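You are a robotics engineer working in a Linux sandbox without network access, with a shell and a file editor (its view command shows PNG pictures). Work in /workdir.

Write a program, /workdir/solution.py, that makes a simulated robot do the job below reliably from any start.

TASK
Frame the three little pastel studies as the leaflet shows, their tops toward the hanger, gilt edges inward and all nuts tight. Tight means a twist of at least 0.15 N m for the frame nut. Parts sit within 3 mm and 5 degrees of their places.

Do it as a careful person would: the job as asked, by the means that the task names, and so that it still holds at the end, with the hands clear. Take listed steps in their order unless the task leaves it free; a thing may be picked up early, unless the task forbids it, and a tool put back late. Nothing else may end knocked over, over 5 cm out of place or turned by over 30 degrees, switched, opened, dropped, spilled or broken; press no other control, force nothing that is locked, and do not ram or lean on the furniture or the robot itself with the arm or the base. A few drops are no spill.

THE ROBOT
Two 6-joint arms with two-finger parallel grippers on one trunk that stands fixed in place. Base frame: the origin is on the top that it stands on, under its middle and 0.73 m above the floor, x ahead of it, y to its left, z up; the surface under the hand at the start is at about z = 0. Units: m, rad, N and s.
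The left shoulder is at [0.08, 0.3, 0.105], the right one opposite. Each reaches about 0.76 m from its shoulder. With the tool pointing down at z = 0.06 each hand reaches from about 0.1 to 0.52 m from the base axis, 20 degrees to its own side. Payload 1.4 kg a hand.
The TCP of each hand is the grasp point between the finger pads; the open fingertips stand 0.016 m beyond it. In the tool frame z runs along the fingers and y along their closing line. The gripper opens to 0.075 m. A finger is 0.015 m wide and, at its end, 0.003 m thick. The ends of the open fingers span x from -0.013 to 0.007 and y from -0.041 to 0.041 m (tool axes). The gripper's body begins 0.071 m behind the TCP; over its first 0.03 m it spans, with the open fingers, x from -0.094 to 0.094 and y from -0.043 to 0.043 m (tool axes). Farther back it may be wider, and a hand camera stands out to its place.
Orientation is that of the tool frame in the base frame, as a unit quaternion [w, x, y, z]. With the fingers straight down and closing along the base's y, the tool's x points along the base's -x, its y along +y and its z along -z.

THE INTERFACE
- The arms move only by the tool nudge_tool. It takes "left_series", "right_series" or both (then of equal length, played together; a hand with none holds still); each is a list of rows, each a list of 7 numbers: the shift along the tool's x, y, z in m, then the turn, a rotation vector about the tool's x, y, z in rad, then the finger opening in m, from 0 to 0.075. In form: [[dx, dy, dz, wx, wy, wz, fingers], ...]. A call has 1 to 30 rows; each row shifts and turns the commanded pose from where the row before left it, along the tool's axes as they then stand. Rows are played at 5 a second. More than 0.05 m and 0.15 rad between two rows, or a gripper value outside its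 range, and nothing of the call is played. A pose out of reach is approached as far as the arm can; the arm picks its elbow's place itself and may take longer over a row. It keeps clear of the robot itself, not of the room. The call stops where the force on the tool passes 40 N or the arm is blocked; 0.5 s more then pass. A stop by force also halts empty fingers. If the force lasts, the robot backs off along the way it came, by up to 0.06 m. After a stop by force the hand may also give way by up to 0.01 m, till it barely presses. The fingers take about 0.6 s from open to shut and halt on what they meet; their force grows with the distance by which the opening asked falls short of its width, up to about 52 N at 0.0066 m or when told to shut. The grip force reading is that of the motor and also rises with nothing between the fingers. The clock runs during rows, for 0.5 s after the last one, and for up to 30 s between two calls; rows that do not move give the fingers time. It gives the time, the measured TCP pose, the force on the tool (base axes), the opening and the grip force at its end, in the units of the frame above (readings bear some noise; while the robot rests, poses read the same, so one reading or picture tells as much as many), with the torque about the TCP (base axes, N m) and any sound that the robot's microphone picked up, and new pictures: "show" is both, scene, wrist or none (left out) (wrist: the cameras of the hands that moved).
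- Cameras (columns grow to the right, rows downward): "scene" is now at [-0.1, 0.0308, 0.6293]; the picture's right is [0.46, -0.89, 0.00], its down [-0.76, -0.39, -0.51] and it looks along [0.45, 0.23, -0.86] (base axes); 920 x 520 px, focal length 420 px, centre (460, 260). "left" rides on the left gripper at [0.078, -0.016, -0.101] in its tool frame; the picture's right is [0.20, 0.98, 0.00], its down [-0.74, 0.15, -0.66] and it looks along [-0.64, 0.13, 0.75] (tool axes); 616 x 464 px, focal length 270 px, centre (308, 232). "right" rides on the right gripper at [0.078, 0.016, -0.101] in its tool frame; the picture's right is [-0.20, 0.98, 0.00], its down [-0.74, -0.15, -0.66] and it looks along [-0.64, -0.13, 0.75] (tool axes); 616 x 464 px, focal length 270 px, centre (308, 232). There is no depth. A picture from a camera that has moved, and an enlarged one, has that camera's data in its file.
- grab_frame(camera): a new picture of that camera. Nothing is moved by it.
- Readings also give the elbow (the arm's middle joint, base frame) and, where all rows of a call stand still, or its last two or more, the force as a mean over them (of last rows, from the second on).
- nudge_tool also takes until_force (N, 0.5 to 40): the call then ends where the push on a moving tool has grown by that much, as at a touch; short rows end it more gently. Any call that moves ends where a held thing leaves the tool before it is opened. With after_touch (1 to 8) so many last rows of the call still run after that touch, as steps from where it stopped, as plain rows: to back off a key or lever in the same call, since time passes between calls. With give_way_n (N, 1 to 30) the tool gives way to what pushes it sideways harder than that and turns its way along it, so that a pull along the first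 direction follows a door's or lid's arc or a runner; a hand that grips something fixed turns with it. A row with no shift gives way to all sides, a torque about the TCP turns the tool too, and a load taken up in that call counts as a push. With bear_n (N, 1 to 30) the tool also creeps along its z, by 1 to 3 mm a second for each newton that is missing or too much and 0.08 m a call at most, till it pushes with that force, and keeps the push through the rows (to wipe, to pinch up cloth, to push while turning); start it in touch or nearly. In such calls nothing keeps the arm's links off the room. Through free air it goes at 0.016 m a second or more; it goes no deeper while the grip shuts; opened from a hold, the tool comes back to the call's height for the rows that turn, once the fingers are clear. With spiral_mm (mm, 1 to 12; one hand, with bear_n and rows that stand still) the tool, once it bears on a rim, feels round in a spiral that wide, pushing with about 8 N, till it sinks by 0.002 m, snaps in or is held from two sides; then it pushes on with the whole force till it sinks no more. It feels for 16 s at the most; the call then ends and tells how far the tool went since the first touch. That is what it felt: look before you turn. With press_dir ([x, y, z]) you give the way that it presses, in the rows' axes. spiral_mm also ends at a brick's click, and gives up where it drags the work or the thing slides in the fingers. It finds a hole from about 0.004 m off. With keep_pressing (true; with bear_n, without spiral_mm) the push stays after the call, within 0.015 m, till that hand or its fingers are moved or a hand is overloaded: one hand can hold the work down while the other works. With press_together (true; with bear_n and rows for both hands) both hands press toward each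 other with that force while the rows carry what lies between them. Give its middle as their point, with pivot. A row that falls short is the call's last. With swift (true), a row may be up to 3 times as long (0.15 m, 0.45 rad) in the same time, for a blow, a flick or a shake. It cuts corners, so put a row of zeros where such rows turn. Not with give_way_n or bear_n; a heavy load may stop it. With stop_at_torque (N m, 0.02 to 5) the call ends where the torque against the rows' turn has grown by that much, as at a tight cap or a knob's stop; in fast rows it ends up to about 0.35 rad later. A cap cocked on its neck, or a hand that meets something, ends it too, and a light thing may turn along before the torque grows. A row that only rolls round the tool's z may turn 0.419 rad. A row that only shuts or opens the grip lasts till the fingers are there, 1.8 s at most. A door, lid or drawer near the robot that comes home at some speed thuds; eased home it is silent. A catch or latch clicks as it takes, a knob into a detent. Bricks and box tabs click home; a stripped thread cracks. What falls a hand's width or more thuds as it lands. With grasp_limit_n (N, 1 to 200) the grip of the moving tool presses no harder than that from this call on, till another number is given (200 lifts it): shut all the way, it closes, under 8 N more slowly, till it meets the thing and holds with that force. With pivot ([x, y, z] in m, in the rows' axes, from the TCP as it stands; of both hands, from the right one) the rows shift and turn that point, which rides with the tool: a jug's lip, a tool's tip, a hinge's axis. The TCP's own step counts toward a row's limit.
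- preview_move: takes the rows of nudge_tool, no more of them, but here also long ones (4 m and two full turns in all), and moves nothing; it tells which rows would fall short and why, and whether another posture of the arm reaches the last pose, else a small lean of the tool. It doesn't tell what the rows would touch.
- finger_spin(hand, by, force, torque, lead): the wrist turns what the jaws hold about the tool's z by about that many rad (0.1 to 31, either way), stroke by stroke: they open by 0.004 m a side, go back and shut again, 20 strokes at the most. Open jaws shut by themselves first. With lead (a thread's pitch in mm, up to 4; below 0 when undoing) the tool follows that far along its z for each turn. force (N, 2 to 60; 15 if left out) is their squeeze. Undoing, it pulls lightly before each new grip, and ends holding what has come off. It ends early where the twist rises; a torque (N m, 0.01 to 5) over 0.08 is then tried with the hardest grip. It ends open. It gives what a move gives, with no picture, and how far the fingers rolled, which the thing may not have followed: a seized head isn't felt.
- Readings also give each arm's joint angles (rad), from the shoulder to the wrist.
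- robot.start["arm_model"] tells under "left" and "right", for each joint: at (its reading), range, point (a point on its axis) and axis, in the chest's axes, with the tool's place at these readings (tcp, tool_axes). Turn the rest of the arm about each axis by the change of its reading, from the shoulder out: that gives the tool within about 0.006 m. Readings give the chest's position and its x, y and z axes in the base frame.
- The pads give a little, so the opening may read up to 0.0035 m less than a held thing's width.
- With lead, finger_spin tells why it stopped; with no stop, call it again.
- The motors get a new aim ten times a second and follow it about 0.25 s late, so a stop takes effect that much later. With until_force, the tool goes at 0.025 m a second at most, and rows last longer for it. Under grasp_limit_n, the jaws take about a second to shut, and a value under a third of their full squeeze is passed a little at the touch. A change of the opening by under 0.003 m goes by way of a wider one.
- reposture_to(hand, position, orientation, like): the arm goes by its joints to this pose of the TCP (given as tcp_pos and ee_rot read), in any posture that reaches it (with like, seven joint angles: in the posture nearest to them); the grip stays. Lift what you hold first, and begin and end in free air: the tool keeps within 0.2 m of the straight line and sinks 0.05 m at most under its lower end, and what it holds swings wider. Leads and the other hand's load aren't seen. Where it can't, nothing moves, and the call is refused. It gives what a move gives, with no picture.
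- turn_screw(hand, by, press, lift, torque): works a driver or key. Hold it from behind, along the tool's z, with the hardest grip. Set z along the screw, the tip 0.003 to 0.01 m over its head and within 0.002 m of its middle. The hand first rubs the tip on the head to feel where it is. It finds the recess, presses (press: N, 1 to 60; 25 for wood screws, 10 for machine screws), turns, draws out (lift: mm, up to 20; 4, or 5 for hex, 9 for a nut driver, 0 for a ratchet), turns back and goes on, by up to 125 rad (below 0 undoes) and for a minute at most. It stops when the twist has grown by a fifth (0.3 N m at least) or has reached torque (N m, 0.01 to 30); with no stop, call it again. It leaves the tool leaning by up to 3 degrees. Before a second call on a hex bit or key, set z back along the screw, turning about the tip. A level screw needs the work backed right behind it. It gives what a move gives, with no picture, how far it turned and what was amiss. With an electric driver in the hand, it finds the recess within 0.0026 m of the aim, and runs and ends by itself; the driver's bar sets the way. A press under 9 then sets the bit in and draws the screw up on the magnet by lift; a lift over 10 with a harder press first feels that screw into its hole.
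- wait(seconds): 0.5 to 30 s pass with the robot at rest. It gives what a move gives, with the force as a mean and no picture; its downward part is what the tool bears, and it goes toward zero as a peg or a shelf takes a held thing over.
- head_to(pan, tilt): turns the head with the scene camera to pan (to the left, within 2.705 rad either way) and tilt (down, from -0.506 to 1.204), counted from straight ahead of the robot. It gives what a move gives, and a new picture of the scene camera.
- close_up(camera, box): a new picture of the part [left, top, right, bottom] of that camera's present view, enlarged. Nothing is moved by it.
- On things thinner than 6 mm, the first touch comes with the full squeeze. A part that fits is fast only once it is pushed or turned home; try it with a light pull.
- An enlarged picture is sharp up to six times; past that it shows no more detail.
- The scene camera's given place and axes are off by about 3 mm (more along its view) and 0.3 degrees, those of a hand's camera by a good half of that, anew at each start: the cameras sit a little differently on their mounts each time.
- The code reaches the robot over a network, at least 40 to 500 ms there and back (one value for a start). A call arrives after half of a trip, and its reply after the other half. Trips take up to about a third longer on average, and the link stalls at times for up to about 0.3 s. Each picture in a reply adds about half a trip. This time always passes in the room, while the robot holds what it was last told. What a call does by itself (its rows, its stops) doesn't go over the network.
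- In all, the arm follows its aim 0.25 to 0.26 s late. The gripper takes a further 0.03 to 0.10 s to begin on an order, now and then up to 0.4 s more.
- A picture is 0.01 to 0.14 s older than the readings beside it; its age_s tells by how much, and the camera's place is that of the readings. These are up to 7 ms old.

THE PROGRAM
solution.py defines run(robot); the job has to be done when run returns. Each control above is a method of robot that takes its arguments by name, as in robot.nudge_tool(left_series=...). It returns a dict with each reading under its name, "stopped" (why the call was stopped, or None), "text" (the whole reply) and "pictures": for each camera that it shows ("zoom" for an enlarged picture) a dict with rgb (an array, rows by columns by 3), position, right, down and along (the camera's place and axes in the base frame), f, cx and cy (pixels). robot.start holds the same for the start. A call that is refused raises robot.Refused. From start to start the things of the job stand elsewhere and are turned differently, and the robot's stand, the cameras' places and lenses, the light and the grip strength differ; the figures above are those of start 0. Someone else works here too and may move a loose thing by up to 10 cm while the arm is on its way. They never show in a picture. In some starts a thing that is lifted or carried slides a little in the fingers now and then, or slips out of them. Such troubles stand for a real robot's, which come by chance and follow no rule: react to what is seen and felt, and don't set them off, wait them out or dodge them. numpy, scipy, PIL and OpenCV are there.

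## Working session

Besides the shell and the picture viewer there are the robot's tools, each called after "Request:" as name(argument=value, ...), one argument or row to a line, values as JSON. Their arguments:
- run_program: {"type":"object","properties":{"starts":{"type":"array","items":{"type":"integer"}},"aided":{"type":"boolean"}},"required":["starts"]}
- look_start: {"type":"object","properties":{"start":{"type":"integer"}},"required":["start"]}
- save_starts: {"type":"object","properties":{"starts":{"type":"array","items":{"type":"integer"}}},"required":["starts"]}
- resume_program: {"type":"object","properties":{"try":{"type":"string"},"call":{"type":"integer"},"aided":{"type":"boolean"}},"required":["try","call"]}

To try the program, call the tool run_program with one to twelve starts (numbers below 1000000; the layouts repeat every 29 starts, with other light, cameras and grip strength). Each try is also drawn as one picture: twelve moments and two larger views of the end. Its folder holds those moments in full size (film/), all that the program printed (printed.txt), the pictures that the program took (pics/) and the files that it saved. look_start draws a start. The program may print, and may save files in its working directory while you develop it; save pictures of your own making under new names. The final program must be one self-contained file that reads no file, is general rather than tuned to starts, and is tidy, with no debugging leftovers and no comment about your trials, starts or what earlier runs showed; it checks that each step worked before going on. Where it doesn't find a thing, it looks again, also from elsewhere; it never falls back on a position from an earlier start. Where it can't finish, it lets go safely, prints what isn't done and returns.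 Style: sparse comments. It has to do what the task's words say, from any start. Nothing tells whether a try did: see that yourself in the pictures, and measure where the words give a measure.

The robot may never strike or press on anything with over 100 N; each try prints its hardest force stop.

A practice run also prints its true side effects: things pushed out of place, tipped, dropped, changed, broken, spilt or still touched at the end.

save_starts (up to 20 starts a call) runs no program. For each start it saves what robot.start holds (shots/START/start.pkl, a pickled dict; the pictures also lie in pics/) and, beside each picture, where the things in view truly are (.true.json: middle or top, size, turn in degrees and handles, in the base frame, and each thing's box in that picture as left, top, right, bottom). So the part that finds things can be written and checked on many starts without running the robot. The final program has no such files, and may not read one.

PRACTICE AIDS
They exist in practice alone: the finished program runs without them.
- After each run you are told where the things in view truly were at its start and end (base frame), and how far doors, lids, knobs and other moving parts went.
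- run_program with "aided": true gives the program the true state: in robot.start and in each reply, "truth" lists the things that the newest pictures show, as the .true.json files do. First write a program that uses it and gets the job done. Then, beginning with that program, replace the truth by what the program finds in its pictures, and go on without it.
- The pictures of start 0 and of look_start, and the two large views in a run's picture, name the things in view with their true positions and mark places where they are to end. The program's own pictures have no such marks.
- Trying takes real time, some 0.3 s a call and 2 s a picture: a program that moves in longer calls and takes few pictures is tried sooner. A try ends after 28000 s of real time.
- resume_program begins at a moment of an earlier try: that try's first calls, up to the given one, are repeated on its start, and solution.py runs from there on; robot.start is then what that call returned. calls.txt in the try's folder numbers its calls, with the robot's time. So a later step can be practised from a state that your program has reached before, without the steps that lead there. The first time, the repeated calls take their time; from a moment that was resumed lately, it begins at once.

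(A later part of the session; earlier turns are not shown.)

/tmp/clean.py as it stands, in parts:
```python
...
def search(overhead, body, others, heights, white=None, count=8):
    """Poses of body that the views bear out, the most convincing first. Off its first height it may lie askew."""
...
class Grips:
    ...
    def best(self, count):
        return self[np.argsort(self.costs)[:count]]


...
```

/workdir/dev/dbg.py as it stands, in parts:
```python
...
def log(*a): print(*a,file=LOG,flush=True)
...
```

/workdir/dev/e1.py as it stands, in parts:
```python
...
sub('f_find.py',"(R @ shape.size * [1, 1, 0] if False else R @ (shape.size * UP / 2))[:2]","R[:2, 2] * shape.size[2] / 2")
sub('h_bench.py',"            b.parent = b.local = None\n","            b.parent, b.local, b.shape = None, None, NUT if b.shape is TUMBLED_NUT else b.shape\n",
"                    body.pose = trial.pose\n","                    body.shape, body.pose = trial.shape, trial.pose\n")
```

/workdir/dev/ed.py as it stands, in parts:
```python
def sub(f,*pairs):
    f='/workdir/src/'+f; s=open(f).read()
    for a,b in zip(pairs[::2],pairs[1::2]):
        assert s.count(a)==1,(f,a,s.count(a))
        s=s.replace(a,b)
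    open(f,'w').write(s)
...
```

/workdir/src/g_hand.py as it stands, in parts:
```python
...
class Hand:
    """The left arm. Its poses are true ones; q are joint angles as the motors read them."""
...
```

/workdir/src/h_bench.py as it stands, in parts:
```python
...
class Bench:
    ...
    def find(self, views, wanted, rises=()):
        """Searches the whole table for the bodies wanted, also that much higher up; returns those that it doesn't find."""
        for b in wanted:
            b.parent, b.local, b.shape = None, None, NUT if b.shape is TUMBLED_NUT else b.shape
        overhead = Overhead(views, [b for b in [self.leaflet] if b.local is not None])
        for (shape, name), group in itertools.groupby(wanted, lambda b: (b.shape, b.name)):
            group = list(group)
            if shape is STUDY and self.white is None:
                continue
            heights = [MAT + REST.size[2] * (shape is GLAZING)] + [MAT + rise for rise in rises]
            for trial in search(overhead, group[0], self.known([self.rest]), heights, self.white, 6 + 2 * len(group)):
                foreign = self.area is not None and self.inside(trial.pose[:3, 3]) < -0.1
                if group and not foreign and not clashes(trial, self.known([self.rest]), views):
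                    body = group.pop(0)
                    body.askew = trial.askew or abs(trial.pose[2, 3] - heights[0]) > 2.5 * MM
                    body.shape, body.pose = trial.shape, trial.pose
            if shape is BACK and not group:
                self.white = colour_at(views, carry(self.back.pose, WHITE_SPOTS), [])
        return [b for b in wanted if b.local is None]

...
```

```bash
cd /workdir; sed -n 1850,2110p /tmp/clean.py
```

```text
        self.hold = self.origin = self.subject = None

    def travel(self, goal, opening=None):
        hand = self.hand
        hand.trim = np.zeros(6)
        wide = hand.width if self.bench.held else max(hand.width, opening or 0)
        path = self.plan.route(hand.calibration.joints(goal), wide)
        steps = [15 * MM] + [(22 if self.bench.held else 35) * MM] * (len(path) - 2) + [10 * MM]
        hand.must(path, opening, step=steps, still=3)
        if hand.resync(3 * DEG):
            hand.must(path[-1:], step=10 * MM, still=3)

    def outlook(self, bearing, reach, yaw, pitch):
        """Takes the hand to a spot safely high up and learns the arm's errors from what its camera shows there."""
        hand = self.hand
        spot = hand.chain.foot * [1, 1, 0] + spin(2, bearing * DEG) @ [reach, 0, 0.125]
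        hand.must([hand.calibration.joints(frame(spin(2, yaw * DEG) @ spin(1, -pitch * DEG) @ DOWN, spot))], still=3)
        view = self.bench.wrist_view()
        self.bench.look(views=[view])
        return view

    def regroup(self, doubted=None):
        """Takes the arm away and surveys the table; what the head doesn't see is sought with the hand's camera."""
        bench = self.bench
        self.withdraw()
        if doubted in bench.spare() and doubted.local is not None:
            bench.question(doubted)
        missing = bench.survey_again()
        for outlook in OUTLOOKS[::-1]:
            missing = missing and bench.recover([self.outlook(*outlook)], missing)
        if missing:
            raise Trouble('not found: ' + ', '.join(b.name for b in missing))

    def reach_for(self, part, grip, load):
        """Brings the open fingers round part, which rides on load or is it."""
        bench, hand = self.bench, self.hand
        opening = self.plan.opening_for(bench.relief(part), part.pose @ grip.taken, part.shape)
        if not opening:
            raise Trouble(f'no room for the fingers at the {part.name}')
        self.travel(part.pose @ grip.taken @ BACK_OFF, opening)
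        if not bench.study(load, loose(5 * MM, 4 * DEG) if load.askew else lying(2 * MM, 1 * DEG)):
            raise Trouble(f'the {part.name} is not where it was')
        goal = part.pose @ grip.taken
        if part.shape is GLAZING:
            hand.settle(goal @ BACK_OFF, PAD[None], 1.5 * MM, 0, 4)
            hand.go(between(hand.pose, goal), step=8 * MM)
            hand.settle(goal, PAD[None], 1.5 * MM, 0, 3)
        else:
            hand.go(between(hand.pose, raised(goal, 4 * MM)), step=10 * MM)
            hand.settle(goal, PAD[None], 1.2 * MM, 4 * MM, 5)
        if part.shape is not GLAZING and (carry(hand.pose, PAD) - carry(goal, PAD))[2] > 4.5 * MM:
            raise Trouble(f'the fingers do not get down round the {part.name}')

    def scoop(self, sheet, grip):
        """Lifts the glazing's edge on the lower finger till it lies along the fingers."""
        hand = self.hand
        angle = 0.6 * norm(turn_of(grip.taken[:3, :3] @ grip.held[:3, :3].T))
        goal = sheet.pose @ tipped(grip.held, angle, REST.size[1] / 2) @ grip.held
        hand.go(between(hand.pose, raised(goal, 8 * MM)), step=6 * MM)
        hand.settle(goal, PAD[None], 3 * MM, 0, 3)

    def take(self, part, grip, load=None):
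        """Shuts the fingers on part; load is what then comes along."""
        bench, hand, load = self.bench, self.hand, load or part
        self.subject = part
        self.plan.tried.append(part.pose @ grip.taken)
        self.reach_for(part, grip, load)
        if part.shape is GLAZING:
            self.scoop(part, grip)
        hand.grip(0)
        if abs(hand.width - girth(part.shape) + 1 * MM) > 4 * MM:
            raise Trouble(f'missed the {part.name}')
        if part.shape in SPACERS and not part.seated and part.sideways != (hand.width < part.shape.size[2]):
            part.sideways = not part.sideways
            raise Trouble(f"the {part.name} lies {'on its side' if part.sideways else 'upright'}")
        bench.held = load
        if part.shape is GLAZING:
            part.pose = hand.pose @ inv(grip.held)
        elif part is load:
            bench.study(part, lying(1.5 * MM, 1 * DEG, 0.2 * MM, 0.1 * DEG))
        self.origin, load.askew = load.pose, False
        load.attach(hand.body)
        self.hold = load.local

    def let_go(self, part, spare=7 * MM):
        """Opens the fingers and draws them out."""
        bench, hand = self.bench, self.hand
        if bench.held:
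            bench.held.attach(None)
            bench.held = None
        hand.grip(girth(part.shape) + spare)
        away = hand.pose @ BACK_OFF
        if part.shape is GLAZING:
            # Sinking on the way out lowers the sheet's edge with the wedge of the lower finger.
            away = raised(swung(away, 3 * DEG * unit(np.cross(UP, away[:3, 2])), away[:3, 3]), -7 * MM)
        elif part.sideways:
            away[2, 3] = hand.pose[2, 3]
        hand.go(between(hand.pose, away), step=12 * MM)

    def slide(self, load, part, grip, end):
        """Holds part and leads load over the mat to end."""
        bench, hand = self.bench, self.hand
        self.take(part, grip, load)
        load.attach(None)
        bench.held = None
        hold = inv(part.pose) @ hand.pose
        last = np.inf
        for _ in range(10):
            load.pose = flat(*load.pose[:2, 3], MAT, yaw_of(load.pose))
            left = gap(load.pose, end)
            way = norm(left[:2]) + abs(left[5]) * load.shape.size[0] / 2
            if way < (5 if load is bench.back else 12) * MM or way > last - 1 * MM:
                break
            last = way
            leg = moved(load.pose, left * min(1, (0.05 if load is bench.back else 0.15) / way))
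            before, grasp = hand.pose, moved(part.pose @ hold, gap(part.pose @ hold, hand.pose) * [1, 1, 0, 0, 0, 1])
            hand.go(between(load.pose, leg) @ inv(load.pose) @ grasp, step=8 * MM)
            load.pose = hand.pose @ inv(before) @ load.pose
            load.pose = flat(*load.pose[:2, 3], MAT, yaw_of(load.pose))
            seen = load.shape is NUT or bench.study(load, lying(3 * MM, 3 * DEG), 1.0)
            if not seen or abs(hand.width - girth(part.shape)) > 5 * MM:
                raise Trouble(f'the {load.name} did not follow')
        hand.must([hand.q], step=4 * MM)
        self.let_go(part)
        bench.study(load, lying(3 * MM, 1.5 * DEG))

    def rake(self, nut, hook, stroke):
        """Draws a nut over the mat with the shut fingers laid over its far edge."""
        bench, hand, self.subject = self.bench, self.hand, nut
        self.travel(raised(hook, 20 * MM), 0)
        start, offset = nut.pose[:3, 3], hook[:3, 3] - nut.pose[:3, 3]
        for rise in (10 * MM, 0):
            if not bench.study(nut, lying(2 * MM, 1 * DEG)):
                raise Trouble('the nut is not where it was')
            hook = frame(hook[:3, :3], nut.pose[:3, 3] + offset)
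            hand.settle(raised(hook, 5 * MM), PAD[None], 2 * MM, rise, 7)
        hand.go([raised(hook, -9 * MM)], step=3 * MM)
        before = hand.pose[:3, 3]
        hand.go(raised(between(hook, moved(hook, stroke)), -9 * MM), step=4 * MM)
        nut.pose = moved(nut.pose, (hand.pose[:3, 3] - before) * [1, 1, 0])
        hand.trim = np.zeros(6)
        hand.go([raised(hand.pose, 35 * MM)], step=6 * MM, still=2)
        self.regroup(nut)
        if (nut.pose[:3, 3] - start) @ unit(stroke) < 5 * MM:
            raise Trouble('the nut did not follow')

    def set_upright(self, part):
        """Lays a tumbled nut or spacer down again, turned by up to a quarter."""
        way = self.plan.rolling(part) if part.sideways else self.plan.righting(part)
        if not way:
            far = not part.sideways and norm(part.pose[:3, 3] - self.hand.chain.foot) > 0.42
            way = far and self.plan.raking(part)
            if not way:
                raise Trouble(f'no way to set the {part.name} upright')
            return self.rake(part, *way)
        self.take(part, way[0])
        self.origin = way[1]
        self.put_back(part)
        part.local, part.sideways = None, False
        self.regroup()

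    def slip_doubt(self):
        """How the held part may have slid, and turned about the pads."""
        hand, part, lever = self.hand, self.bench.held, np.eye(6)
        lever[:3, 3:] = np.cross(np.eye(3), part.pose[:3, 3] - carry(hand.pose, PAD)).T
        return lever @ in_axes(hand.pose, SLIDE) @ lever.T + (loose(2 * MM, 0.8 * DEG) if part.shape is GLAZING else SAG)

    def inspect(self, slot):
        """Measures the held part against the back with both cameras; the part may have slid in the fingers."""
        bench, part, back = self.bench, self.bench.held, self.bench.back
        spots = np.vstack([carry(part.pose, part.shape.corners), carry(back.pose @ slot.poses[0], part.shape.corners)])
        views = [bench.wrist_view(), bench.zoom(spots)]
        part.local = self.hold
        support, _ = bench.look({back: lying(2 * MM, 0.7 * DEG), part: loose(0.4 * MM, 0.25 * DEG)}, views)
        if support < 0.65:
            raise Trouble('lost sight of the frame')
        if part.support < 0.85:
            kept, agreed, part.local = part.local, part.support, self.hold
            before = views[0].project(carry(part.pose, part.shape.corners))
            fits = []
            for way in SWAY if part.shape is GLAZING else SWAY[:1]:
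                part.local = self.hold @ frame(None, way * 6 * MM)
                bench.refit(part, self.slip_doubt(), views, (30 if part.shape is GLAZING else 20) * MM)
                fits.append((part.support, part.local))
            part.support, part.local = max(fits, key=lambda f: f[0])
            pixels = norm(views[0].project(carry(part.pose, part.shape.corners)) - before).max()
            if part.support > agreed + 0.05 and pixels > 2.5:
                self.hold = part.local
            else:
                part.local, part.support = kept, agreed
        if part.support < (0.45 if part.shape is NUT else 0.6):
            raise Trouble(f'lost sight of the {part.name} in the hand')

    def hand_for(self, place, height=0.0):
        """The hand's pose that has the held part that high over the pose place on the back."""
        return raised(self.bench.back.pose @ place, height) @ inv(self.bench.held.local)

    def offsets(self, place, height=0.0):
        """How far the held part's marks are from there."""
        part = self.bench.held
        marks = marks_of(part.shape)
        return carry(part.pose, marks) - carry(raised(self.bench.back.pose @ place, height), marks)

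    def line_up(self, slot, place, height, tolerance):
        """From a little higher, brings the held part to that height over place."""
        hand, part = self.hand, self.bench.held
        for attempt in range(3):
            hand.settle(self.hand_for(place, height), carry(part.local, marks_of(part.shape)), tolerance,
                        0 if attempt else 4 * MM, 5)
            before = self.offsets(place, height)
            if attempt and norm(surprise[:, :2]).max() < 1.5 * MM and norm(before[:, :2]).max() < 1.5 * tolerance:
                return
            self.inspect(slot)
            miss = self.offsets(place, height)
            surprise = miss - before
            if norm(miss[:, :2]).max() < tolerance and np.abs(miss[:, 2]).max() < 2 * MM:
                return

    def seat_study(self, slot, place):
        bench, hand, part = self.bench, self.hand, self.bench.held
        inward = np.sign(place[:3, 2] * [1, 1, 0])
        start = moved(place, -2 * MM * inward)
        self.line_up(slot, start, slot.entry + 3 * MM, 0.8 * MM)
        hand.go([self.hand_for(start, -1.5 * MM)], step=2 * MM)
        for push in np.array([[2.5, 3, 0], [4.5, 5, 0], [5, 6.5, 0], [5, 8, 0]]) * MM:
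            hand.go([self.hand_for(moved(place, push * inward), -1.5 * MM)], step=1.5 * MM)
            reached = (gap(place, inv(bench.back.pose) @ part.pose)[:3] * inward)[:2]
            if (reached > [-1.5 * MM, 1 * MM]).all():
                break

    def touch_down(self, slot, place, shift, height, tolerance):
        """Lowers the held part, that far off place, onto its guides; returns how high over their tips it then is."""
        entry, aim = slot.entry, moved(place, shift)
        self.line_up(slot, aim, entry + height, tolerance)
        for depth in (8 * MM, 12 * MM):
            self.hand.go([self.hand_for(aim, entry - depth)], step=2.5 * MM)
            heights = self.offsets(place, entry)[:, 2]
            if heights.max() < -5 * MM and height < 5 * MM or heights.mean() > -1.5 * MM:
                break
        if slot.shape is NUT and heights.max() > -4 * MM and height < 5 * MM:
            self.shake_down(aim, entry - 7 * MM, entry - 9 * MM, 2.5 * MM)
        self.inspect(slot)
        return self.offsets(place, entry)[:, 2].max()

    def lift_off(self, camera, error):
        """Lifts the held part off a guide's tip, which has told how much farther from camera it is than was thought."""
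        hand, part = self.hand, self.bench.held
        sight = unit(part.pose[:3, 3] - camera[:3, 3])
        part.pose = moved(part.pose, sight / max(-sight[2], 0.4) * error)
        self.hold, hand.trim = part.local, np.zeros(6)
        hand.go([raised(hand.pose, 8 * MM)], step=4 * MM)

    def engage(self, slot, place):
        """Lowers the held part till its holes have taken the guides."""
        bench, hand = self.bench, self.hand
        if slot.shape is NUT:
            # Only the hand's camera sees a nut; set down beside its bore, it feels the height of the stud.
            top = self.touch_down(slot, place, 5 * MM * (inv(bench.back.pose) @ hand.pose)[:3, 1], 8 * MM, 1.5 * MM)
            if top < -8 * MM:
                raise Trouble('the nut is not over its stud')
            self.lift_off(hand.pose @ hand.lens, top)
```

```bash
cd /workdir; sed -n 2110,2360p /tmp/clean.py
```

```text
            self.lift_off(hand.pose @ hand.lens, top)
        for shift in SEARCH:
            top = self.touch_down(slot, place, shift, 3 * MM, (0.8 if slot.shape is NUT else 0.6) * MM)
            if top < -3.3 * MM:
                return
            self.lift_off(hand.pose @ hand.lens if slot.shape is NUT else bench.head.pose,
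                          0.7 * np.clip(top + 0.5 * MM, -3 * MM, 3 * MM))
        raise Trouble(f'the {slot.name} does not go on')

    def shake_down(self, place, start, end, width):
        """Lowers the held part while swaying it to and fro across its guides."""
        heights = np.maximum(np.linspace(start, 3 * end - 2 * start, len(SWAY)), end)
        self.hand.go([self.hand_for(moved(place, width * way), z) for way, z in zip(SWAY, heights)], step=4 * MM)

    def thread(self, slot, place):
        hand = self.hand
        self.engage(slot, place)
        hand.trim = np.zeros(6)
        if slot.shape is NUT:
            return
        ledge = slot.ledge
        for width in (2.5, 3.5, 2.5, 4.5) if ledge > 12 * MM else ():
            hand.settle(self.hand_for(place, ledge + 3 * MM), PAD[None], 1 * MM, 0, 2)
            self.shake_down(place, ledge + 2 * MM, ledge - 7 * MM, width * MM)
            self.inspect(slot)
            if self.offsets(place, ledge)[:, 2].max() < -2.5 * MM:
                break
        else:
            if ledge > 12 * MM:
                return
        for _ in range(4):
            height = self.offsets(place)[:, 2].mean()
            if height < 1.5 * MM:
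                break
            self.shake_down(place, height, max(height - 14 * MM, -4 * MM), (2.5 if ledge < 12 * MM else 1) * MM)

    def check_seat(self, slot, part, nominal):
        """Measures a part that was let go on its guides; returns how far its marks are from their places."""
        bench, marks = self.bench, marks_of(part.shape)
        part.attach(bench.back)
        guesses, part.local = [part.local], nominal
        views = [bench.wrist_view(), bench.zoom(carry(bench.back.pose, BACK.corners))]
        bench.look({bench.back: lying(2 * MM, 1 * DEG), part: loose(0.7 * MM, 0.3 * DEG)}, views)
        best = part.support + 0.03 * (part.shape is not STUDY), part.local
        if part.shape is STUDY:
            guesses, doubt = [nominal], loose(1.5 * MM, 2 * DEG)
        else:
            guesses += [hanging(nominal, marks, np.array(heights))
                        for heights in itertools.product((0, max(slot.ledge, 4 * MM)), repeat=len(marks))]
            doubt = in_axes(part.pose, np.diag([0.6 * MM, 0.6 * MM, 3 * MM, 1.5 * DEG, 1.5 * DEG, 0.3 * DEG]) ** 2)
        for part.local in guesses:
            bench.refit(part, doubt, views, 6 * MM)
            if part.support > best[0] or part.shape is STUDY:
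                best = part.support, part.local
        part.support, part.local = best
        if part.support < 0.6:
            raise Trouble(f'lost sight of the {part.name}')
        return carry(part.local, marks) - carry(nominal, marks)

    def press_home(self, part, hole):
        """Rubs a part to and fro with shut fingers, near a hole that hangs on its guide."""
        bench, hand = self.bench, self.hand
        spot = hole - np.sign(hole) * [min(45 * MM, abs(hole[0])), 0, 0] + part.shape.size * UP
        poke = self.plan.poke(carry(part.pose, spot), part)
        if poke is None:
            raise Trouble(f'no way to press on the {part.name}')
        self.travel(raised(poke, 14 * MM), 0)
        bench.look()
        hand.settle(raised(poke, 3 * MM), PAD[None], 1.5 * MM, 4 * MM, 4)
        strokes = SWAY * [14 * MM, min(14 * MM, part.shape.size[1] / 2), 0] @ part.pose[:3, :3].T
        hand.go([moved(raised(poke, -7 * MM), stroke) for stroke in strokes], step=5 * MM)
        hand.go([raised(poke, 25 * MM)], step=10 * MM, still=1)

    def place(self, slot, part, grip, place):
        bench, hand = self.bench, self.hand
        self.take(part, grip)
        hand.go([raised(hand.pose, 12 * MM)], step=8 * MM)
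        self.travel(self.hand_for(place, slot.entry + (16 if part.shape is NUT else 12) * MM))
        if part.shape is GLAZING:
            bench.study(part, loose(3 * MM, 1.2 * DEG))
            self.hold = part.local if part.support > 0.85 else self.hold
        self.inspect(slot)
        (self.seat_study if part.shape is STUDY else self.thread)(slot, place)
        self.let_go(part)
        nominal = min(slot.poses, key=lambda M: norm(gap(M, place)))
        for _ in range(5):
            miss = self.check_seat(slot, part, nominal)
            if part.shape is STUDY:
                # A study that rests on its pocket's rim is taken up again, if the fingers get at it.
                good = norm(miss).max() < 2.8 * MM or norm(miss.mean(0)) < 3 * MM and not self.plan.placing(slot, part)
            else:
                good = miss[:, 2].max() < (9 if part.shape is NUT else 2.2) * MM and norm(miss[:, :2]).max() < 3.5 * MM
            if good:
                slot.part, part.seated = part, True
                play = gap(nominal, part.local) * [1, 1, 0, 0, 0, 1] * min(1, 1 * MM / norm(miss[:, :2]).max())
                part.local = raised(moved(nominal, play), NUT_RUN * (part.shape is NUT))
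            if good or part.shape in (STUDY, NUT):
                return
            self.press_home(part, part.shape.holes[miss[:, 2].argmax()])

    def tighten(self, slot, way):
        """Turns the nut down stroke by stroke along way, till it holds against TWIST at the very start of one."""
        bench, hand, nut = self.bench, self.hand, slot.part
        self.travel(way[0] @ BACK_OFF, NUT_OPENING)
        first, snug, drift = slot.turns, False, 0.0
        for count in range(60):
            if count % 3 == 0 or drift > 3.5 * MM:
                if not bench.study(bench.back, lying(2 * MM, 1.5 * DEG)):
                    raise Trouble('lost sight of the frame')
                stud = (bench.back.pose @ slot.poses[0])[:2, 3]
                drift, way[:, :2, 3] = norm(stud - way[0, :2, 3]), stud
                hand.go(between(hand.pose, raised(way[0], 2 * MM)), step=10 * MM)
                hand.settle(raised(way[0], 2 * MM), PAD[None], 1.2 * MM, 0, 3)
                hand.trim = np.zeros(6)
            hand.grip(0)
            if abs(hand.width - girth(NUT) + 1 * MM) > 3.5 * MM:
                if not slot.turns:
                    slot.part, nut.seated, self.subject = None, False, nut
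                raise Trouble('missed the nut on its stud')
            free = not snug and slot.turns < 5
            stop = hand.play([hand.calibration.joints(M) for M in (way[:0:-2][::-1] if free else way[1:])],
                             step=(8 if snug else 35) * MM, stop_at_torque=TWIST, swift=free)
            reached = int(np.argmin([norm(gap(M, hand.pose)[3:]) for M in way]))
            hand.grip(NUT_OPENING)
            if stop and 'torque' not in stop:
                raise Trouble(f'the arm stopped: {stop}')
            slot.turns += (STROKE[0] - STROKE[reached]) / (2 * np.pi)
            nut.local = raised(slot.poses[0], max(NUT_RUN - slot.turns * PITCH, 0))
            slot.tight, snug = bool(stop) and snug and reached < 4, bool(stop)
            if slot.tight or slot.turns > first + 12:
                break
            hand.go(raised(way[:reached + 1:3][::-1], 2 * MM), still=1, swift=True)
        hand.go(between(hand.pose, hand.pose @ BACK_OFF), step=12 * MM)
        if slot.tight and slot.turns * PITCH < 0.8 * NUT_RUN:
            slot.tight = self.check_seat(slot, nut, slot.poses[0])[0, 2] < 2.5 * MM
        if not slot.tight:
            raise Trouble('the nut does not get tight')
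        nut.local = slot.poses[0]

    def fetch(self, slots, anyway=False):
        """Brings nearer a part for one of the slots that is hard to take up; tells whether it did."""
        bench, plan = self.bench, self.plan
        distance = lambda part: norm(part.pose[:3, 3] - self.hand.chain.foot)
        for part in sorted(bench.spare(), key=distance):
            mine = [slot for slot in slots if slot.name == part.name]
            if not mine or part.shape is GLAZING or part.parent or not (anyway or awkward(part, plan.takeable(part))):
                continue
            way = plan.fetching(part, mine)
            if way:
                self.slide(part, *way)
                return True
            way = plan.raking(part) if part.shape is NUT and distance(part) > 0.48 else None
            if way:
                self.rake(part, *way)
                return True
        return False

    def next_step(self):
        """Fills or tightens one of the slots that are due, or else makes that possible."""
        bench, plan = self.bench, self.plan
        for part in bench.spare():
            if part.shape is TUMBLED_NUT or part.sideways:
                return self.set_upright(part)
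        slots = [slot for slot in self.slots if not slot.done]
        due = [slot for slot in slots if slot.stage == slots[0].stage and (slot.shape is not NUT or plan.stroke(slot) is not None)]
        for slot in due:
            if slot.part:
                return self.tighten(slot, plan.stroke(slot))
        ways = [(way, slot, part) for slot in due for part in bench.spare() if part.name == slot.name
                for way in [plan.placing(slot, part)] if way]
        best = min(ways, key=lambda w: (w[2].parent is None, w[0][0]), default=None)
        if (not best or best[0][0] > 3) and self.fetch(due):
            return
        if best:
            (cost, grip, place), slot, part = best
            return self.place(slot, part, grip, place)
        handles = [b for b in bench.parts if b.seated and b.shape in (LONG_SPACER, LONG_MOULDING, SHORT_MOULDING)]
        way = plan.shifting(slots, handles) if handles else None
        if way:
            self.slide(bench.back, *way)
        elif not self.fetch(due, True):
            raise Trouble(f'no way to bring the {slots[0].name} to its place')

    def put_back(self, part):
        """Returns the held part to where it was taken from."""
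        hand, goal = self.hand, self.origin @ inv(part.local)
        hand.go([raised(hand.pose, 12 * MM)], step=6 * MM)
        self.travel(raised(goal, 12 * MM))
        self.bench.look()
        hand.settle(goal, PAD[None], 2 * MM, 10 * MM, 7)
        self.let_go(part)

    def withdraw(self):
        """Empties the hand without dropping anything and takes the arm out of the way."""
        bench, hand, part = self.bench, self.hand, self.bench.held
        hand.trim = np.zeros(6)
        if part and hand.width > 1 * MM:
            with contextlib.suppress(Trouble):
                self.put_back(part)
        if bench.held:
            part.attach(None)
            part.local, bench.held = part.local if hand.width > 1 * MM else None, None
        if hand.opening < 1 * MM < hand.width:
            hand.play([], hand.width + 10 * MM, still=1)
        hand.play([self.plan.lifted(hand.q, hand.pose[2, 3] + 30 * MM)], step=10 * MM)
        hand.play([self.plan.lifted(hand.q, 0.16), PARKING], still=3)
        hand.resync(1.5 * DEG)

    def work(self):
        bench, setbacks = self.bench, 0
        bench.first_survey()
        for outlook in OUTLOOKS[:4]:
            self.outlook(*outlook)
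        for _ in range(90):
            if all(slot.done for slot in self.slots):
                return
            try:
                if setbacks:
                    self.regroup(self.subject if setbacks > 1 else None)
                elif strays := bench.strays([bench.zoom(bench.corners())]):
                    raise Trouble(f'the {strays[0].name} has moved')
                self.next_step()
                setbacks, self.plan.tried = 0, []
            except Trouble as trouble:
                print('Setback:', trouble)
                setbacks += 1
                if setbacks > 6:
                    raise
            self.plan.whim = 0.01 + 0.3 * setbacks


def run(robot):
    job = Job(robot)
    try:
        job.work()
    except Exception as trouble:
        print('Giving up:', trouble)
    job.withdraw()
    left = [slot.name if slot.part is None else 'tightening a nut' for slot in job.slots if not slot.done]
    print('Not done: ' + ', '.join(left) if left else 'The studies are framed and all four nuts are tight.')
```

```bash
cd /workdir; cat > dev/lint.py <<'EOF'
import ast,sys,collections,re
src=open(sys.argv[1]).read(); tree=ast.parse(src)
loads=collections.Counter()
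for n in ast.walk(tree):
    if isinstance(n,ast.Name) and isinstance(n.ctx,ast.Load): loads[n.id]+=1
    if isinstance(n,ast.Attribute) and isinstance(n.ctx,ast.Load): loads['.'+n.attr]+=1
for n in tree.body:
    names=[]
    if isinstance(n,(ast.FunctionDef,ast.ClassDef)): names=[n.name]
    elif isinstance(n,ast.Assign): names=[m.id for t in n.targets for m in ast.walk(t) if isinstance(m,ast.Name)]
    elif isinstance(n,(ast.Import,ast.ImportFrom)): names=[a.asname or a.name for a in n.names]
    for x in names:
        if not loads[x]: print('unused global',x,n.lineno)
    if isinstance(n,ast.ClassDef):
        for m in n.body:
            if isinstance(m,ast.FunctionDef) and not m.name.startswith('__') and not loads['.'+m.name]: print('unused method',m.name,m.lineno)
for n in ast.walk(tree):
    if isinstance(n,ast.Attribute) and isinstance(n.ctx,ast.Store) and not loads['.'+n.attr]: print('unused attr',n.attr,n.lineno)
    if isinstance(n,ast.FunctionDef):
        st={m.id for m in ast.walk(n) if isinstance(m,ast.Name) and isinstance(m.ctx,ast.Store)}|{a.arg for a in n.args.args}
        ld={m.id for m in ast.walk(n) if isinstance(m,ast.Name) and isinstance(m.ctx,ast.Load)}
        for x in st-ld-{'_','self'}: print('unused local',x,'in',n.name,n.lineno)
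print([ (k+1,l.strip()) for k,l in enumerate(src.split('\n')) if re.search(r'open\(|pickle|import (os|sys)|truth|print\(',l)])
EOF
python3 dev/lint.py /tmp/clean.py; ls runs | tail -15; ls runs/055_start90; head -c 3000 runs/055_start90/printed.txt
```

```text
unused global run 2341
unused local name in find 1201
unused local cost in next_step 2267
unused attr torque 1058
unused attr force 1057
[(2334, "print('Setback:', trouble)"), (2346, "print('Giving up:', trouble)"), (2349, "print('Not done: ' + ', '.join(left) if left else 'The studies are framed and all four nuts are tight.')")]
052_start69
053_start69
054_start46
055_start101
055_start106
055_start109
055_start110
055_start111
055_start112
055_start113
055_start115
055_start90
055_start92
055_start94
055_start97
calls.txt
ck_040.pkl
ck_070.pkl
ck_099.pkl
ck_120.pkl
ck_166.pkl
ck_182.pkl
ck_204.pkl
ck_218.pkl
ck_232.pkl
f014_0.jpg
f041_0.jpg
f071_0.jpg
f100_0.jpg
f1081_0.jpg
f1081_1.jpg
f1081_2.jpg
f1104_0.jpg
f1104_1.jpg
f1104_2.jpg
f1127_0.jpg
f1127_1.jpg
f1127_2.jpg
f1169_0.jpg
f1169_1.jpg
f1182_0.jpg
f1182_1.jpg
f121_0.jpg
f155_0.jpg
f155_1.jpg
f166_0.jpg
f166_1.jpg
f167_0.jpg
f183_0.jpg
f205_0.jpg
f219_0.jpg
f233_0.jpg
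f255_0.jpg
f309_0.jpg
f309_1.jpg
f310_0.jpg
f338_0.jpg
f369_0.jpg
f369_1.jpg
f374_0.jpg
f374_1.jpg
f374_2.jpg
f395_0.jpg
f395_1.jpg
f425_0.jpg
f425_1.jpg
f427_0.jpg
f427_1.jpg
f446_0.jpg
f446_1.jpg
f483_0.jpg
f533_0.jpg
f536_0.jpg
f536_1.jpg
f556_0.jpg
f556_1.jpg
f561_0.jpg
f561_1.jpg
f562_0.jpg
f602_0.jpg
f668_0.jpg
f753_0.jpg
f788_0.jpg
f788_1.jpg
f789_0.jpg
f925_0.jpg
f925_1.jpg
f925_2.jpg
film.png
log.txt
moves.txt
printed.txt
solution.py
Setback: the short spacer is not where it was
The studies are framed and all four nuts are tight.
```

```bash
cd /workdir; grep -n "force\|torque" src/*.py dev/dbg.py | cut -c1-200; cat dev/dbg.py; grep -n "cost" src/j_job.py | cut -c1-200
```

```text
src/g_hand.py:108:        self.width, self.force = reply['left_grip_width'], np.array(reply['left_force'])
src/g_hand.py:109:        self.torque = np.array(reply['left_ft_torque'])
src/j_job.py:129:            log('sliding', load.name, fmt(load.pose), 'left', fd(left), hand.force, hand.torque, hand.width)
src/j_job.py:155:        log('over nut', fd(gap(hook, hand.pose)), hand.force)
src/j_job.py:157:        log('on nut', fd(gap(hook, hand.pose)), hand.force)
src/j_job.py:160:        log('raked', fd(gap(moved(hook, stroke), hand.pose)), hand.force)
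src/j_job.py:249:        log('down', fd(gap(bench.back.pose @ place, part.pose)), hand.force)
src/j_job.py:253:            log('slid', mm(reached), hand.force)
src/j_job.py:328:            log('down', mm(self.offsets(place)), hand.force)
src/j_job.py:418:                             step=(8 if snug else 35) * MM, stop_at_torque=TWIST, swift=free)
src/j_job.py:420:            log('stroke', count, reached, stop, hand.torque, hand.force, fd(gap(way[reached], hand.pose)), fmt(bench.back.pose))
src/j_job.py:422:            if stop and 'torque' not in stop:
dev/dbg.py:58:    print(json.dumps(dict(n=SPY[0].n,a0=list(a0),q0=list(q0),prev=list(prev),a=list(self.aim),q=list(self.q),f=list(self.force),t=list(self.torque),w=self.width,step=kw.get('step',0.035)
dev/dbg.py:79:    log('M',tag,'q',(q0/DEG).round(1),'true-read',((q-q0)/DEG).round(2),fd(gap(cal.pose(q0),h.pose)),'sup %.2f'%sup,'F',h.force,h.torque); h.body.pose=cal.pose(h.q)
"""dev hooks: logging, overlays, checkpoints"""
import lib
from lib import *
import os, copyreg
LOG=open('log.txt','w')
def log(*a): print(*a,file=LOG,flush=True)
lib.log=log
class Spy:
    def __init__(s,robot): s.r=robot; s.start=robot.start; s.Refused=robot.Refused; s.n=0; s.truth=robot.start.get('truth'); s.last=None; s.pics=0
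    def __getattr__(s,name):
        def call(**kw):
            r=getattr(s.r,name)(**kw); s.n+=1; s.last=r; s.pics+=len(r.get('pictures') or {})
            if r.get('truth'): s.truth=r['truth']
            extra=[l for l in r['text'].split('\n') if l.strip() and not l.strip().startswith(("stops so far",'left_','right_','clock','chest','head','left joints','right joints'))]
            if name not in('grab_frame','close_up') and (r['stopped'] or extra): log('   #%d'%s.n,name,'stopped=',r['stopped'],' / '.join(extra)[:400])
            return r
        return call
SPY=[None]; T0=time.time()
_fit=lib.fit
def fit2(views,fitted,bodies,priors,reach,tries=0):
    before={b:b.local.copy() for b in priors}
    cov=_fit(views,fitted,bodies,priors,reach,tries)
    if sys._getframe(1).f_code.co_name=='search': return cov
    n=SPY[0].n
    log(' fit#%d %s reach %.0f'%(n,sys._getframe(1).f_code.co_name,reach*1e3),' '.join('%s:%.2f/%d'%(b.name[:1]+b.name.split()[-1][:3],b.support,b.seen) for b in fitted if b.seen>8))
    if len(priors)<6:
        for k,b in enumerate(priors):
            log('     ',b.name,'moved',fd(gap(b.pose@inv(b.local)@before[b],b.pose)),'sd',fd(np.sqrt(np.diag(cov))[6*k:6*k+6]),fmt(b.pose))
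    poor=agreement(fitted)[0]<0.72 or any(b.support<0.8 for b in priors if b in fitted and b.shape is not BACK)
    for k,v in enumerate(views if poor else []):
        Image.fromarray(draw(v,fitted,bodies,1.5 if v.rgb.shape[1]<700 else 1)).save('f%03d_%d.jpg'%(n,k),quality=88)
    return cov
import sys
lib.fit=fit2
SHAPES={s.name:s for s in (TUMBLED_NUT,BACK,STUDY,GLAZING,NUT,LEAFLET,REST,LONG_SPACER,SHORT_SPACER,LONG_MOULDING,SHORT_MOULDING)}
class P(pickle.Pickler):
    def persistent_id(s,o):
        if isinstance(o,Shape): return o.name
        if isinstance(o,Spy): return 'robot'
def checkpoint(job,tag):
    P(open('ck_%03d.pkl'%SPY[0].n,'wb')).dump(job); log('CHECKPOINT',SPY[0].n,tag,'t=%.0f'%(SPY[0].last or {}).get('clock',0),'pics',SPY[0].pics,'cpu %.0f wall %.0f'%(time.process_time(),time.time()-T0))
def restore(path,robot):
    class U(pickle.Unpickler):
        def persistent_load(s,i): return robot if i=='robot' else SHAPES[i]
    robot.n=int(path.split('ck_')[1][:-4])
    return U(open(path,'rb')).load()
def begin(robot):
    SPY[0]=Spy(robot); return SPY[0]
def truth(*names):
    log('  truth',[(t['name'][-12:],t['centre'],t['yaw'],t['tilt']) for t in SPY[0].truth or [] if any(n in t['name'] for n in names)])
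lib.truth=truth
MOVES=open('moves.txt','w')
_play=Hand.play
def play2(self,path,opening=None,**kw):
    a0,q0=self.aim,self.q
    r=_play(self,path,opening,**kw)
    prev=path[-2] if len(path)>1 else a0
    print(json.dumps(dict(n=SPY[0].n,a0=list(a0),q0=list(q0),prev=list(prev),a=list(self.aim),q=list(self.q),f=list(self.force),t=list(self.torque),w=self.width,step=kw.get('step',0.035),by=sys._getframe(2).f_code.co_name+'/'+sys._getframe(3).f_code.co_name)),file=MOVES,flush=True)
    return r
Hand.play=play2
import traceback
def steps(job,n,until=None):
    for k in range(n):
        open_=[s for s in job.slots if not s.done]
        if not open_ or until is not None and open_[0].stage>until: break
        try: job.next_step()
        except Trouble as t:
            log('TROUBLE',t); log(traceback.format_exc()[-600:]); checkpoint(job,'trouble'); return
        checkpoint(job,'step')
def measure(job,tag):
    b=job.bench; h=b.hand; cal=h.calibration
    pic=b.robot.grab_frame(camera='left')['pictures']['left']; v=b.wrist_view(pic)
    q0=h.chain.joints(camera_pose(pic)@inv(h.lens))[0]
    h.body.pose=cal.pose(q0); J=cal.slopes(q0)[:,:6]; D=loose(2*MM,0.5*DEG)+J@np.diag(np.array([.5,2,2,3,1,1])*DEG)**2@J.T
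    ps=[p for p in b.parts if not p.rides(h.body)]
    fit([v],ps,b.known(),{h.body:D},35*MM,6000)
    q=cal.solve(h.pose)[0]
    sup=sum(p.support*p.seen for p in ps)/sum(p.seen for p in ps)
    log('M',tag,'q',(q0/DEG).round(1),'true-read',((q-q0)/DEG).round(2),fd(gap(cal.pose(q0),h.pose)),'sup %.2f'%sup,'F',h.force,h.torque); h.body.pose=cal.pose(h.q)
def resume(robot,*paths):
    q=np.array(robot.start['left_joint angles'])[JOINTS]
    for p in paths:
        job=restore('/workdir/runs/%s/ck_%03d.pkl'%p,robot)
        if norm(job.hand.q-q)<0.012: log("resumed",p); upgrade(job); return job
    raise Exception('no checkpoint')
def mm(v): return (np.asarray(v)*1000).round(1).tolist()
lib.mm=mm

def upgrade(job):
    c=job.hand.calibration
    if not hasattr(c,"shunned"): c.shunned=[]
    b=job.bench
    if not hasattr(job.plan,'whim'):
        b.parking=np.r_[-1.0,0.447,1.33,1.382,1.566,0.009]; job.plan.whim=0.01; job.origin=None
        for p in b.known(): p.askew=False; p.seated=any(s.part is p for s in job.slots)
        old=job.slots; job.slots=make_slots()
        for s,o in zip(job.slots,old): s.part=o.part
        b.area=(about_z(-2*DEG)[:2,:2],np.array([0.15,-0.09]),np.array([0.88,0.345]))
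    for s in job.slots: s.turns=getattr(s,'turns',0.0)
    for p in b.parts+[b.leaflet,b.rest]: p.sideways=getattr(p,'sideways',False)
    job.subject=getattr(job,'subject',None); job.plan.tried=getattr(job.plan,'tried',[])
def step_done(job): checkpoint(job,'step')
def setback(job,t): log('TROUBLE',t); log(traceback.format_exc()[-700:]); checkpoint(job,'trouble')
lib.step_done,lib.setback=step_done,setback

def carry_on(job,n,setbacks=1,most=5):
    bench=job.bench
    for _ in range(n+most):
        if all(s.done for s in job.slots) or n==0: return
        try:
            if setbacks: job.regroup(job.subject if setbacks>1 else None)
            job.next_step(); step_done(job); setbacks,job.plan.tried=0,[]; n-=1
        except Trouble as t:
            print('Setback',t); setback(job,t); setbacks+=1
            if setbacks>most: return
        job.plan.whim=0.01+0.3*setbacks
476:            (cost, grip, place), slot, part = best
477:            log('PLAN place', slot.name, cost, fmt(grip.taken), fmt(place))
```

View /workdir/runs/055_start112/film.png

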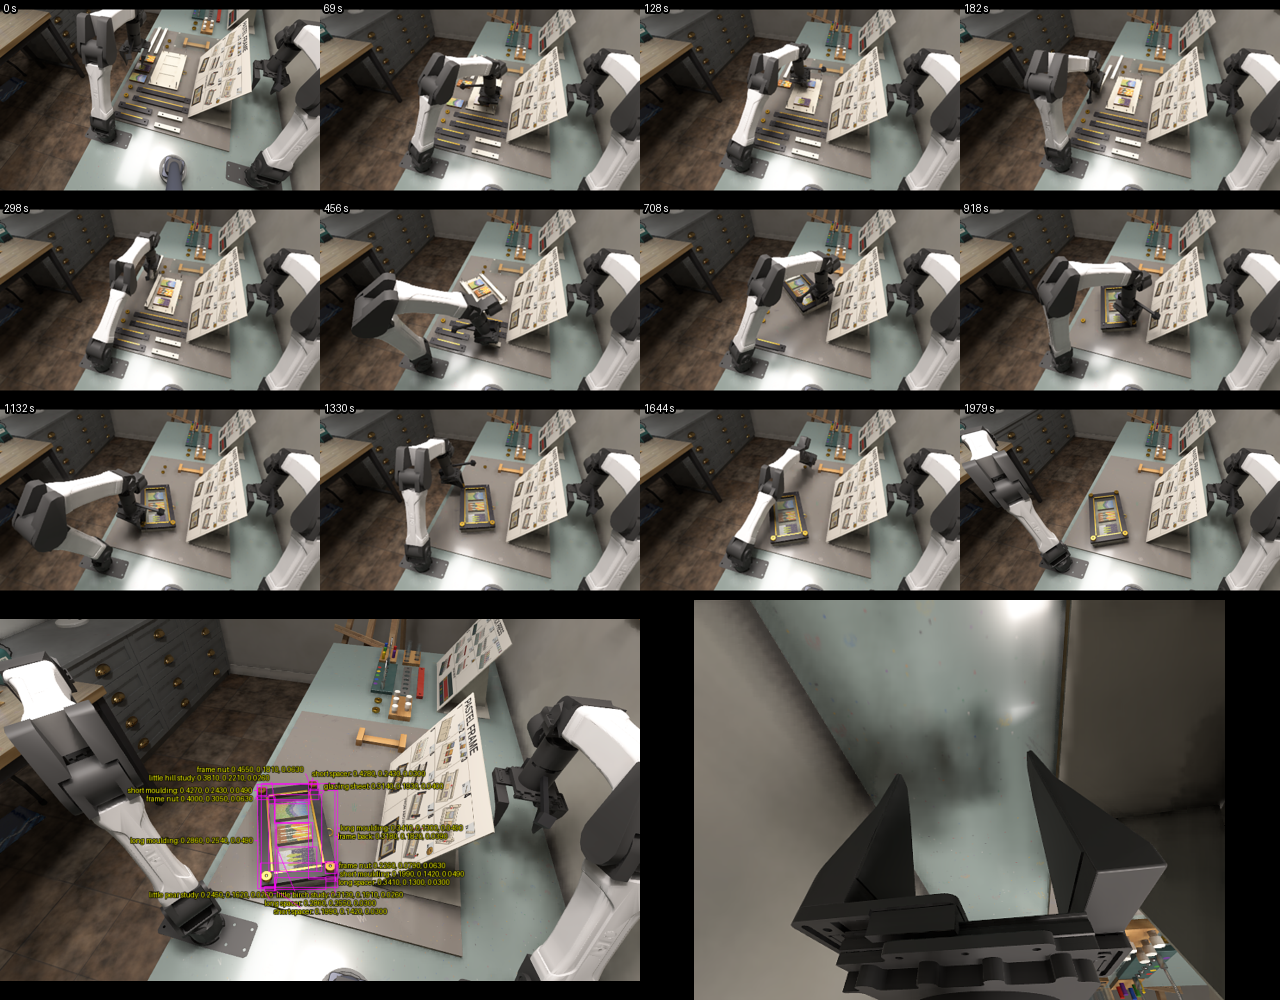

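```bash
cd /workdir/dev; cat ed.py; python3 - <<'EOF'
import re
def sub(f,a,b):
    p='/workdir/src/'+f; s=open(p).read(); assert s.count(a)==1,(f,a,s.count(a)); open(p,'w').write(s.replace(a,b))
sub('g_hand.py',"""        self.width, self.force = reply['left_grip_width'], np.array(reply['left_force'])
        self.torque = np.array(reply['left_ft_torque'])
""","""        self.width = reply['left_grip_width']
""")
sub('h_bench.py',"for (shape, name), group in itertools.groupby","for (shape, _), group in itertools.groupby")
sub('j_job.py',"(cost, grip, place), slot, part = best","(_, grip, place), slot, part = best")
sub('j_job.py',"log('PLAN place', slot.name, cost,","log('PLAN place', slot.name, best[0][0],")
open('/workdir/dev/dbg.py','a').write('''
_note=Hand.note
def note2(self,reply):
    _note(self,reply); self.force=np.array(reply['left_force']); self.torque=np.array(reply['left_ft_torque'])
Hand.note=note2
''')
EOF
cd /workdir; cp solution.py dev/wrapper.py; python3 dev/build.py /workdir/solution.py; python3 dev/lint.py solution.py; cd /tmp; python3 -c "
import importlib.util as u
s=u.spec_from_file_location('s','/workdir/solution.py'); m=u.module_from_spec(s); s.loader.exec_module(m); print(m.run)"; grep -n "#" /workdir/solution.py | grep -v "# ---" | cut -c1-170; df -h /workdir | tail -1
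```

```text
def sub(f,*pairs):
    f='/workdir/src/'+f; s=open(f).read()
    for a,b in zip(pairs[::2],pairs[1::2]):
        assert s.count(a)==1,(f,a,s.count(a))
        s=s.replace(a,b)
    open(f,'w').write(s)
def swap(f,start,end,text):
    f='/workdir/src/'+f; s=open(f).read(); a=s.index(start); b=s.index(end,a+1) if end else len(s)
    open(f,'w').write(s[:a]+text+s[b:])
2349 lines; longest 140
unused global run 2340
[(2333, "print('Setback:', trouble)"), (2345, "print('Giving up:', trouble)"), (2348, "print('Not done: ' + ', '.join(left) if left else 'The studies are framed and all four nuts are tight.')")]
<function run at 0x7fb647ae2700>
576:# The robot keeps these balls round its hand (middle, radius) off its upper arm and its base.
740:# Mean colours of each study in five bands from its top down, in percent of the back's white.
1074:            # The joints' offsets follow a change of posture only slowly.
1321:        for way in SWAY:  # a lone nut is found only from nearby
1807:            poses[:, 2, 3] -= 0.035 * norm(poses[:, :2, 3] - self.hand.chain.foot[:2]) ** 2  # the arm trails when lifting
1811:        strays = near[..., 2].min() - MAT - 10 * MM if wide else np.inf  # a flat part may have been moved into the way
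1942:            # Sinking on the way out lowers the sheet's edge with the wedge of the lower finger.
2105:            # Only the hand's camera sees a nut; set down beside its bore, it feels the height of the stud.
2197:                # A study that rests on its pocket's rim is taken up again, if the fingers get at it.
/dev/vda        252G  7.6G   74G  10% /
```

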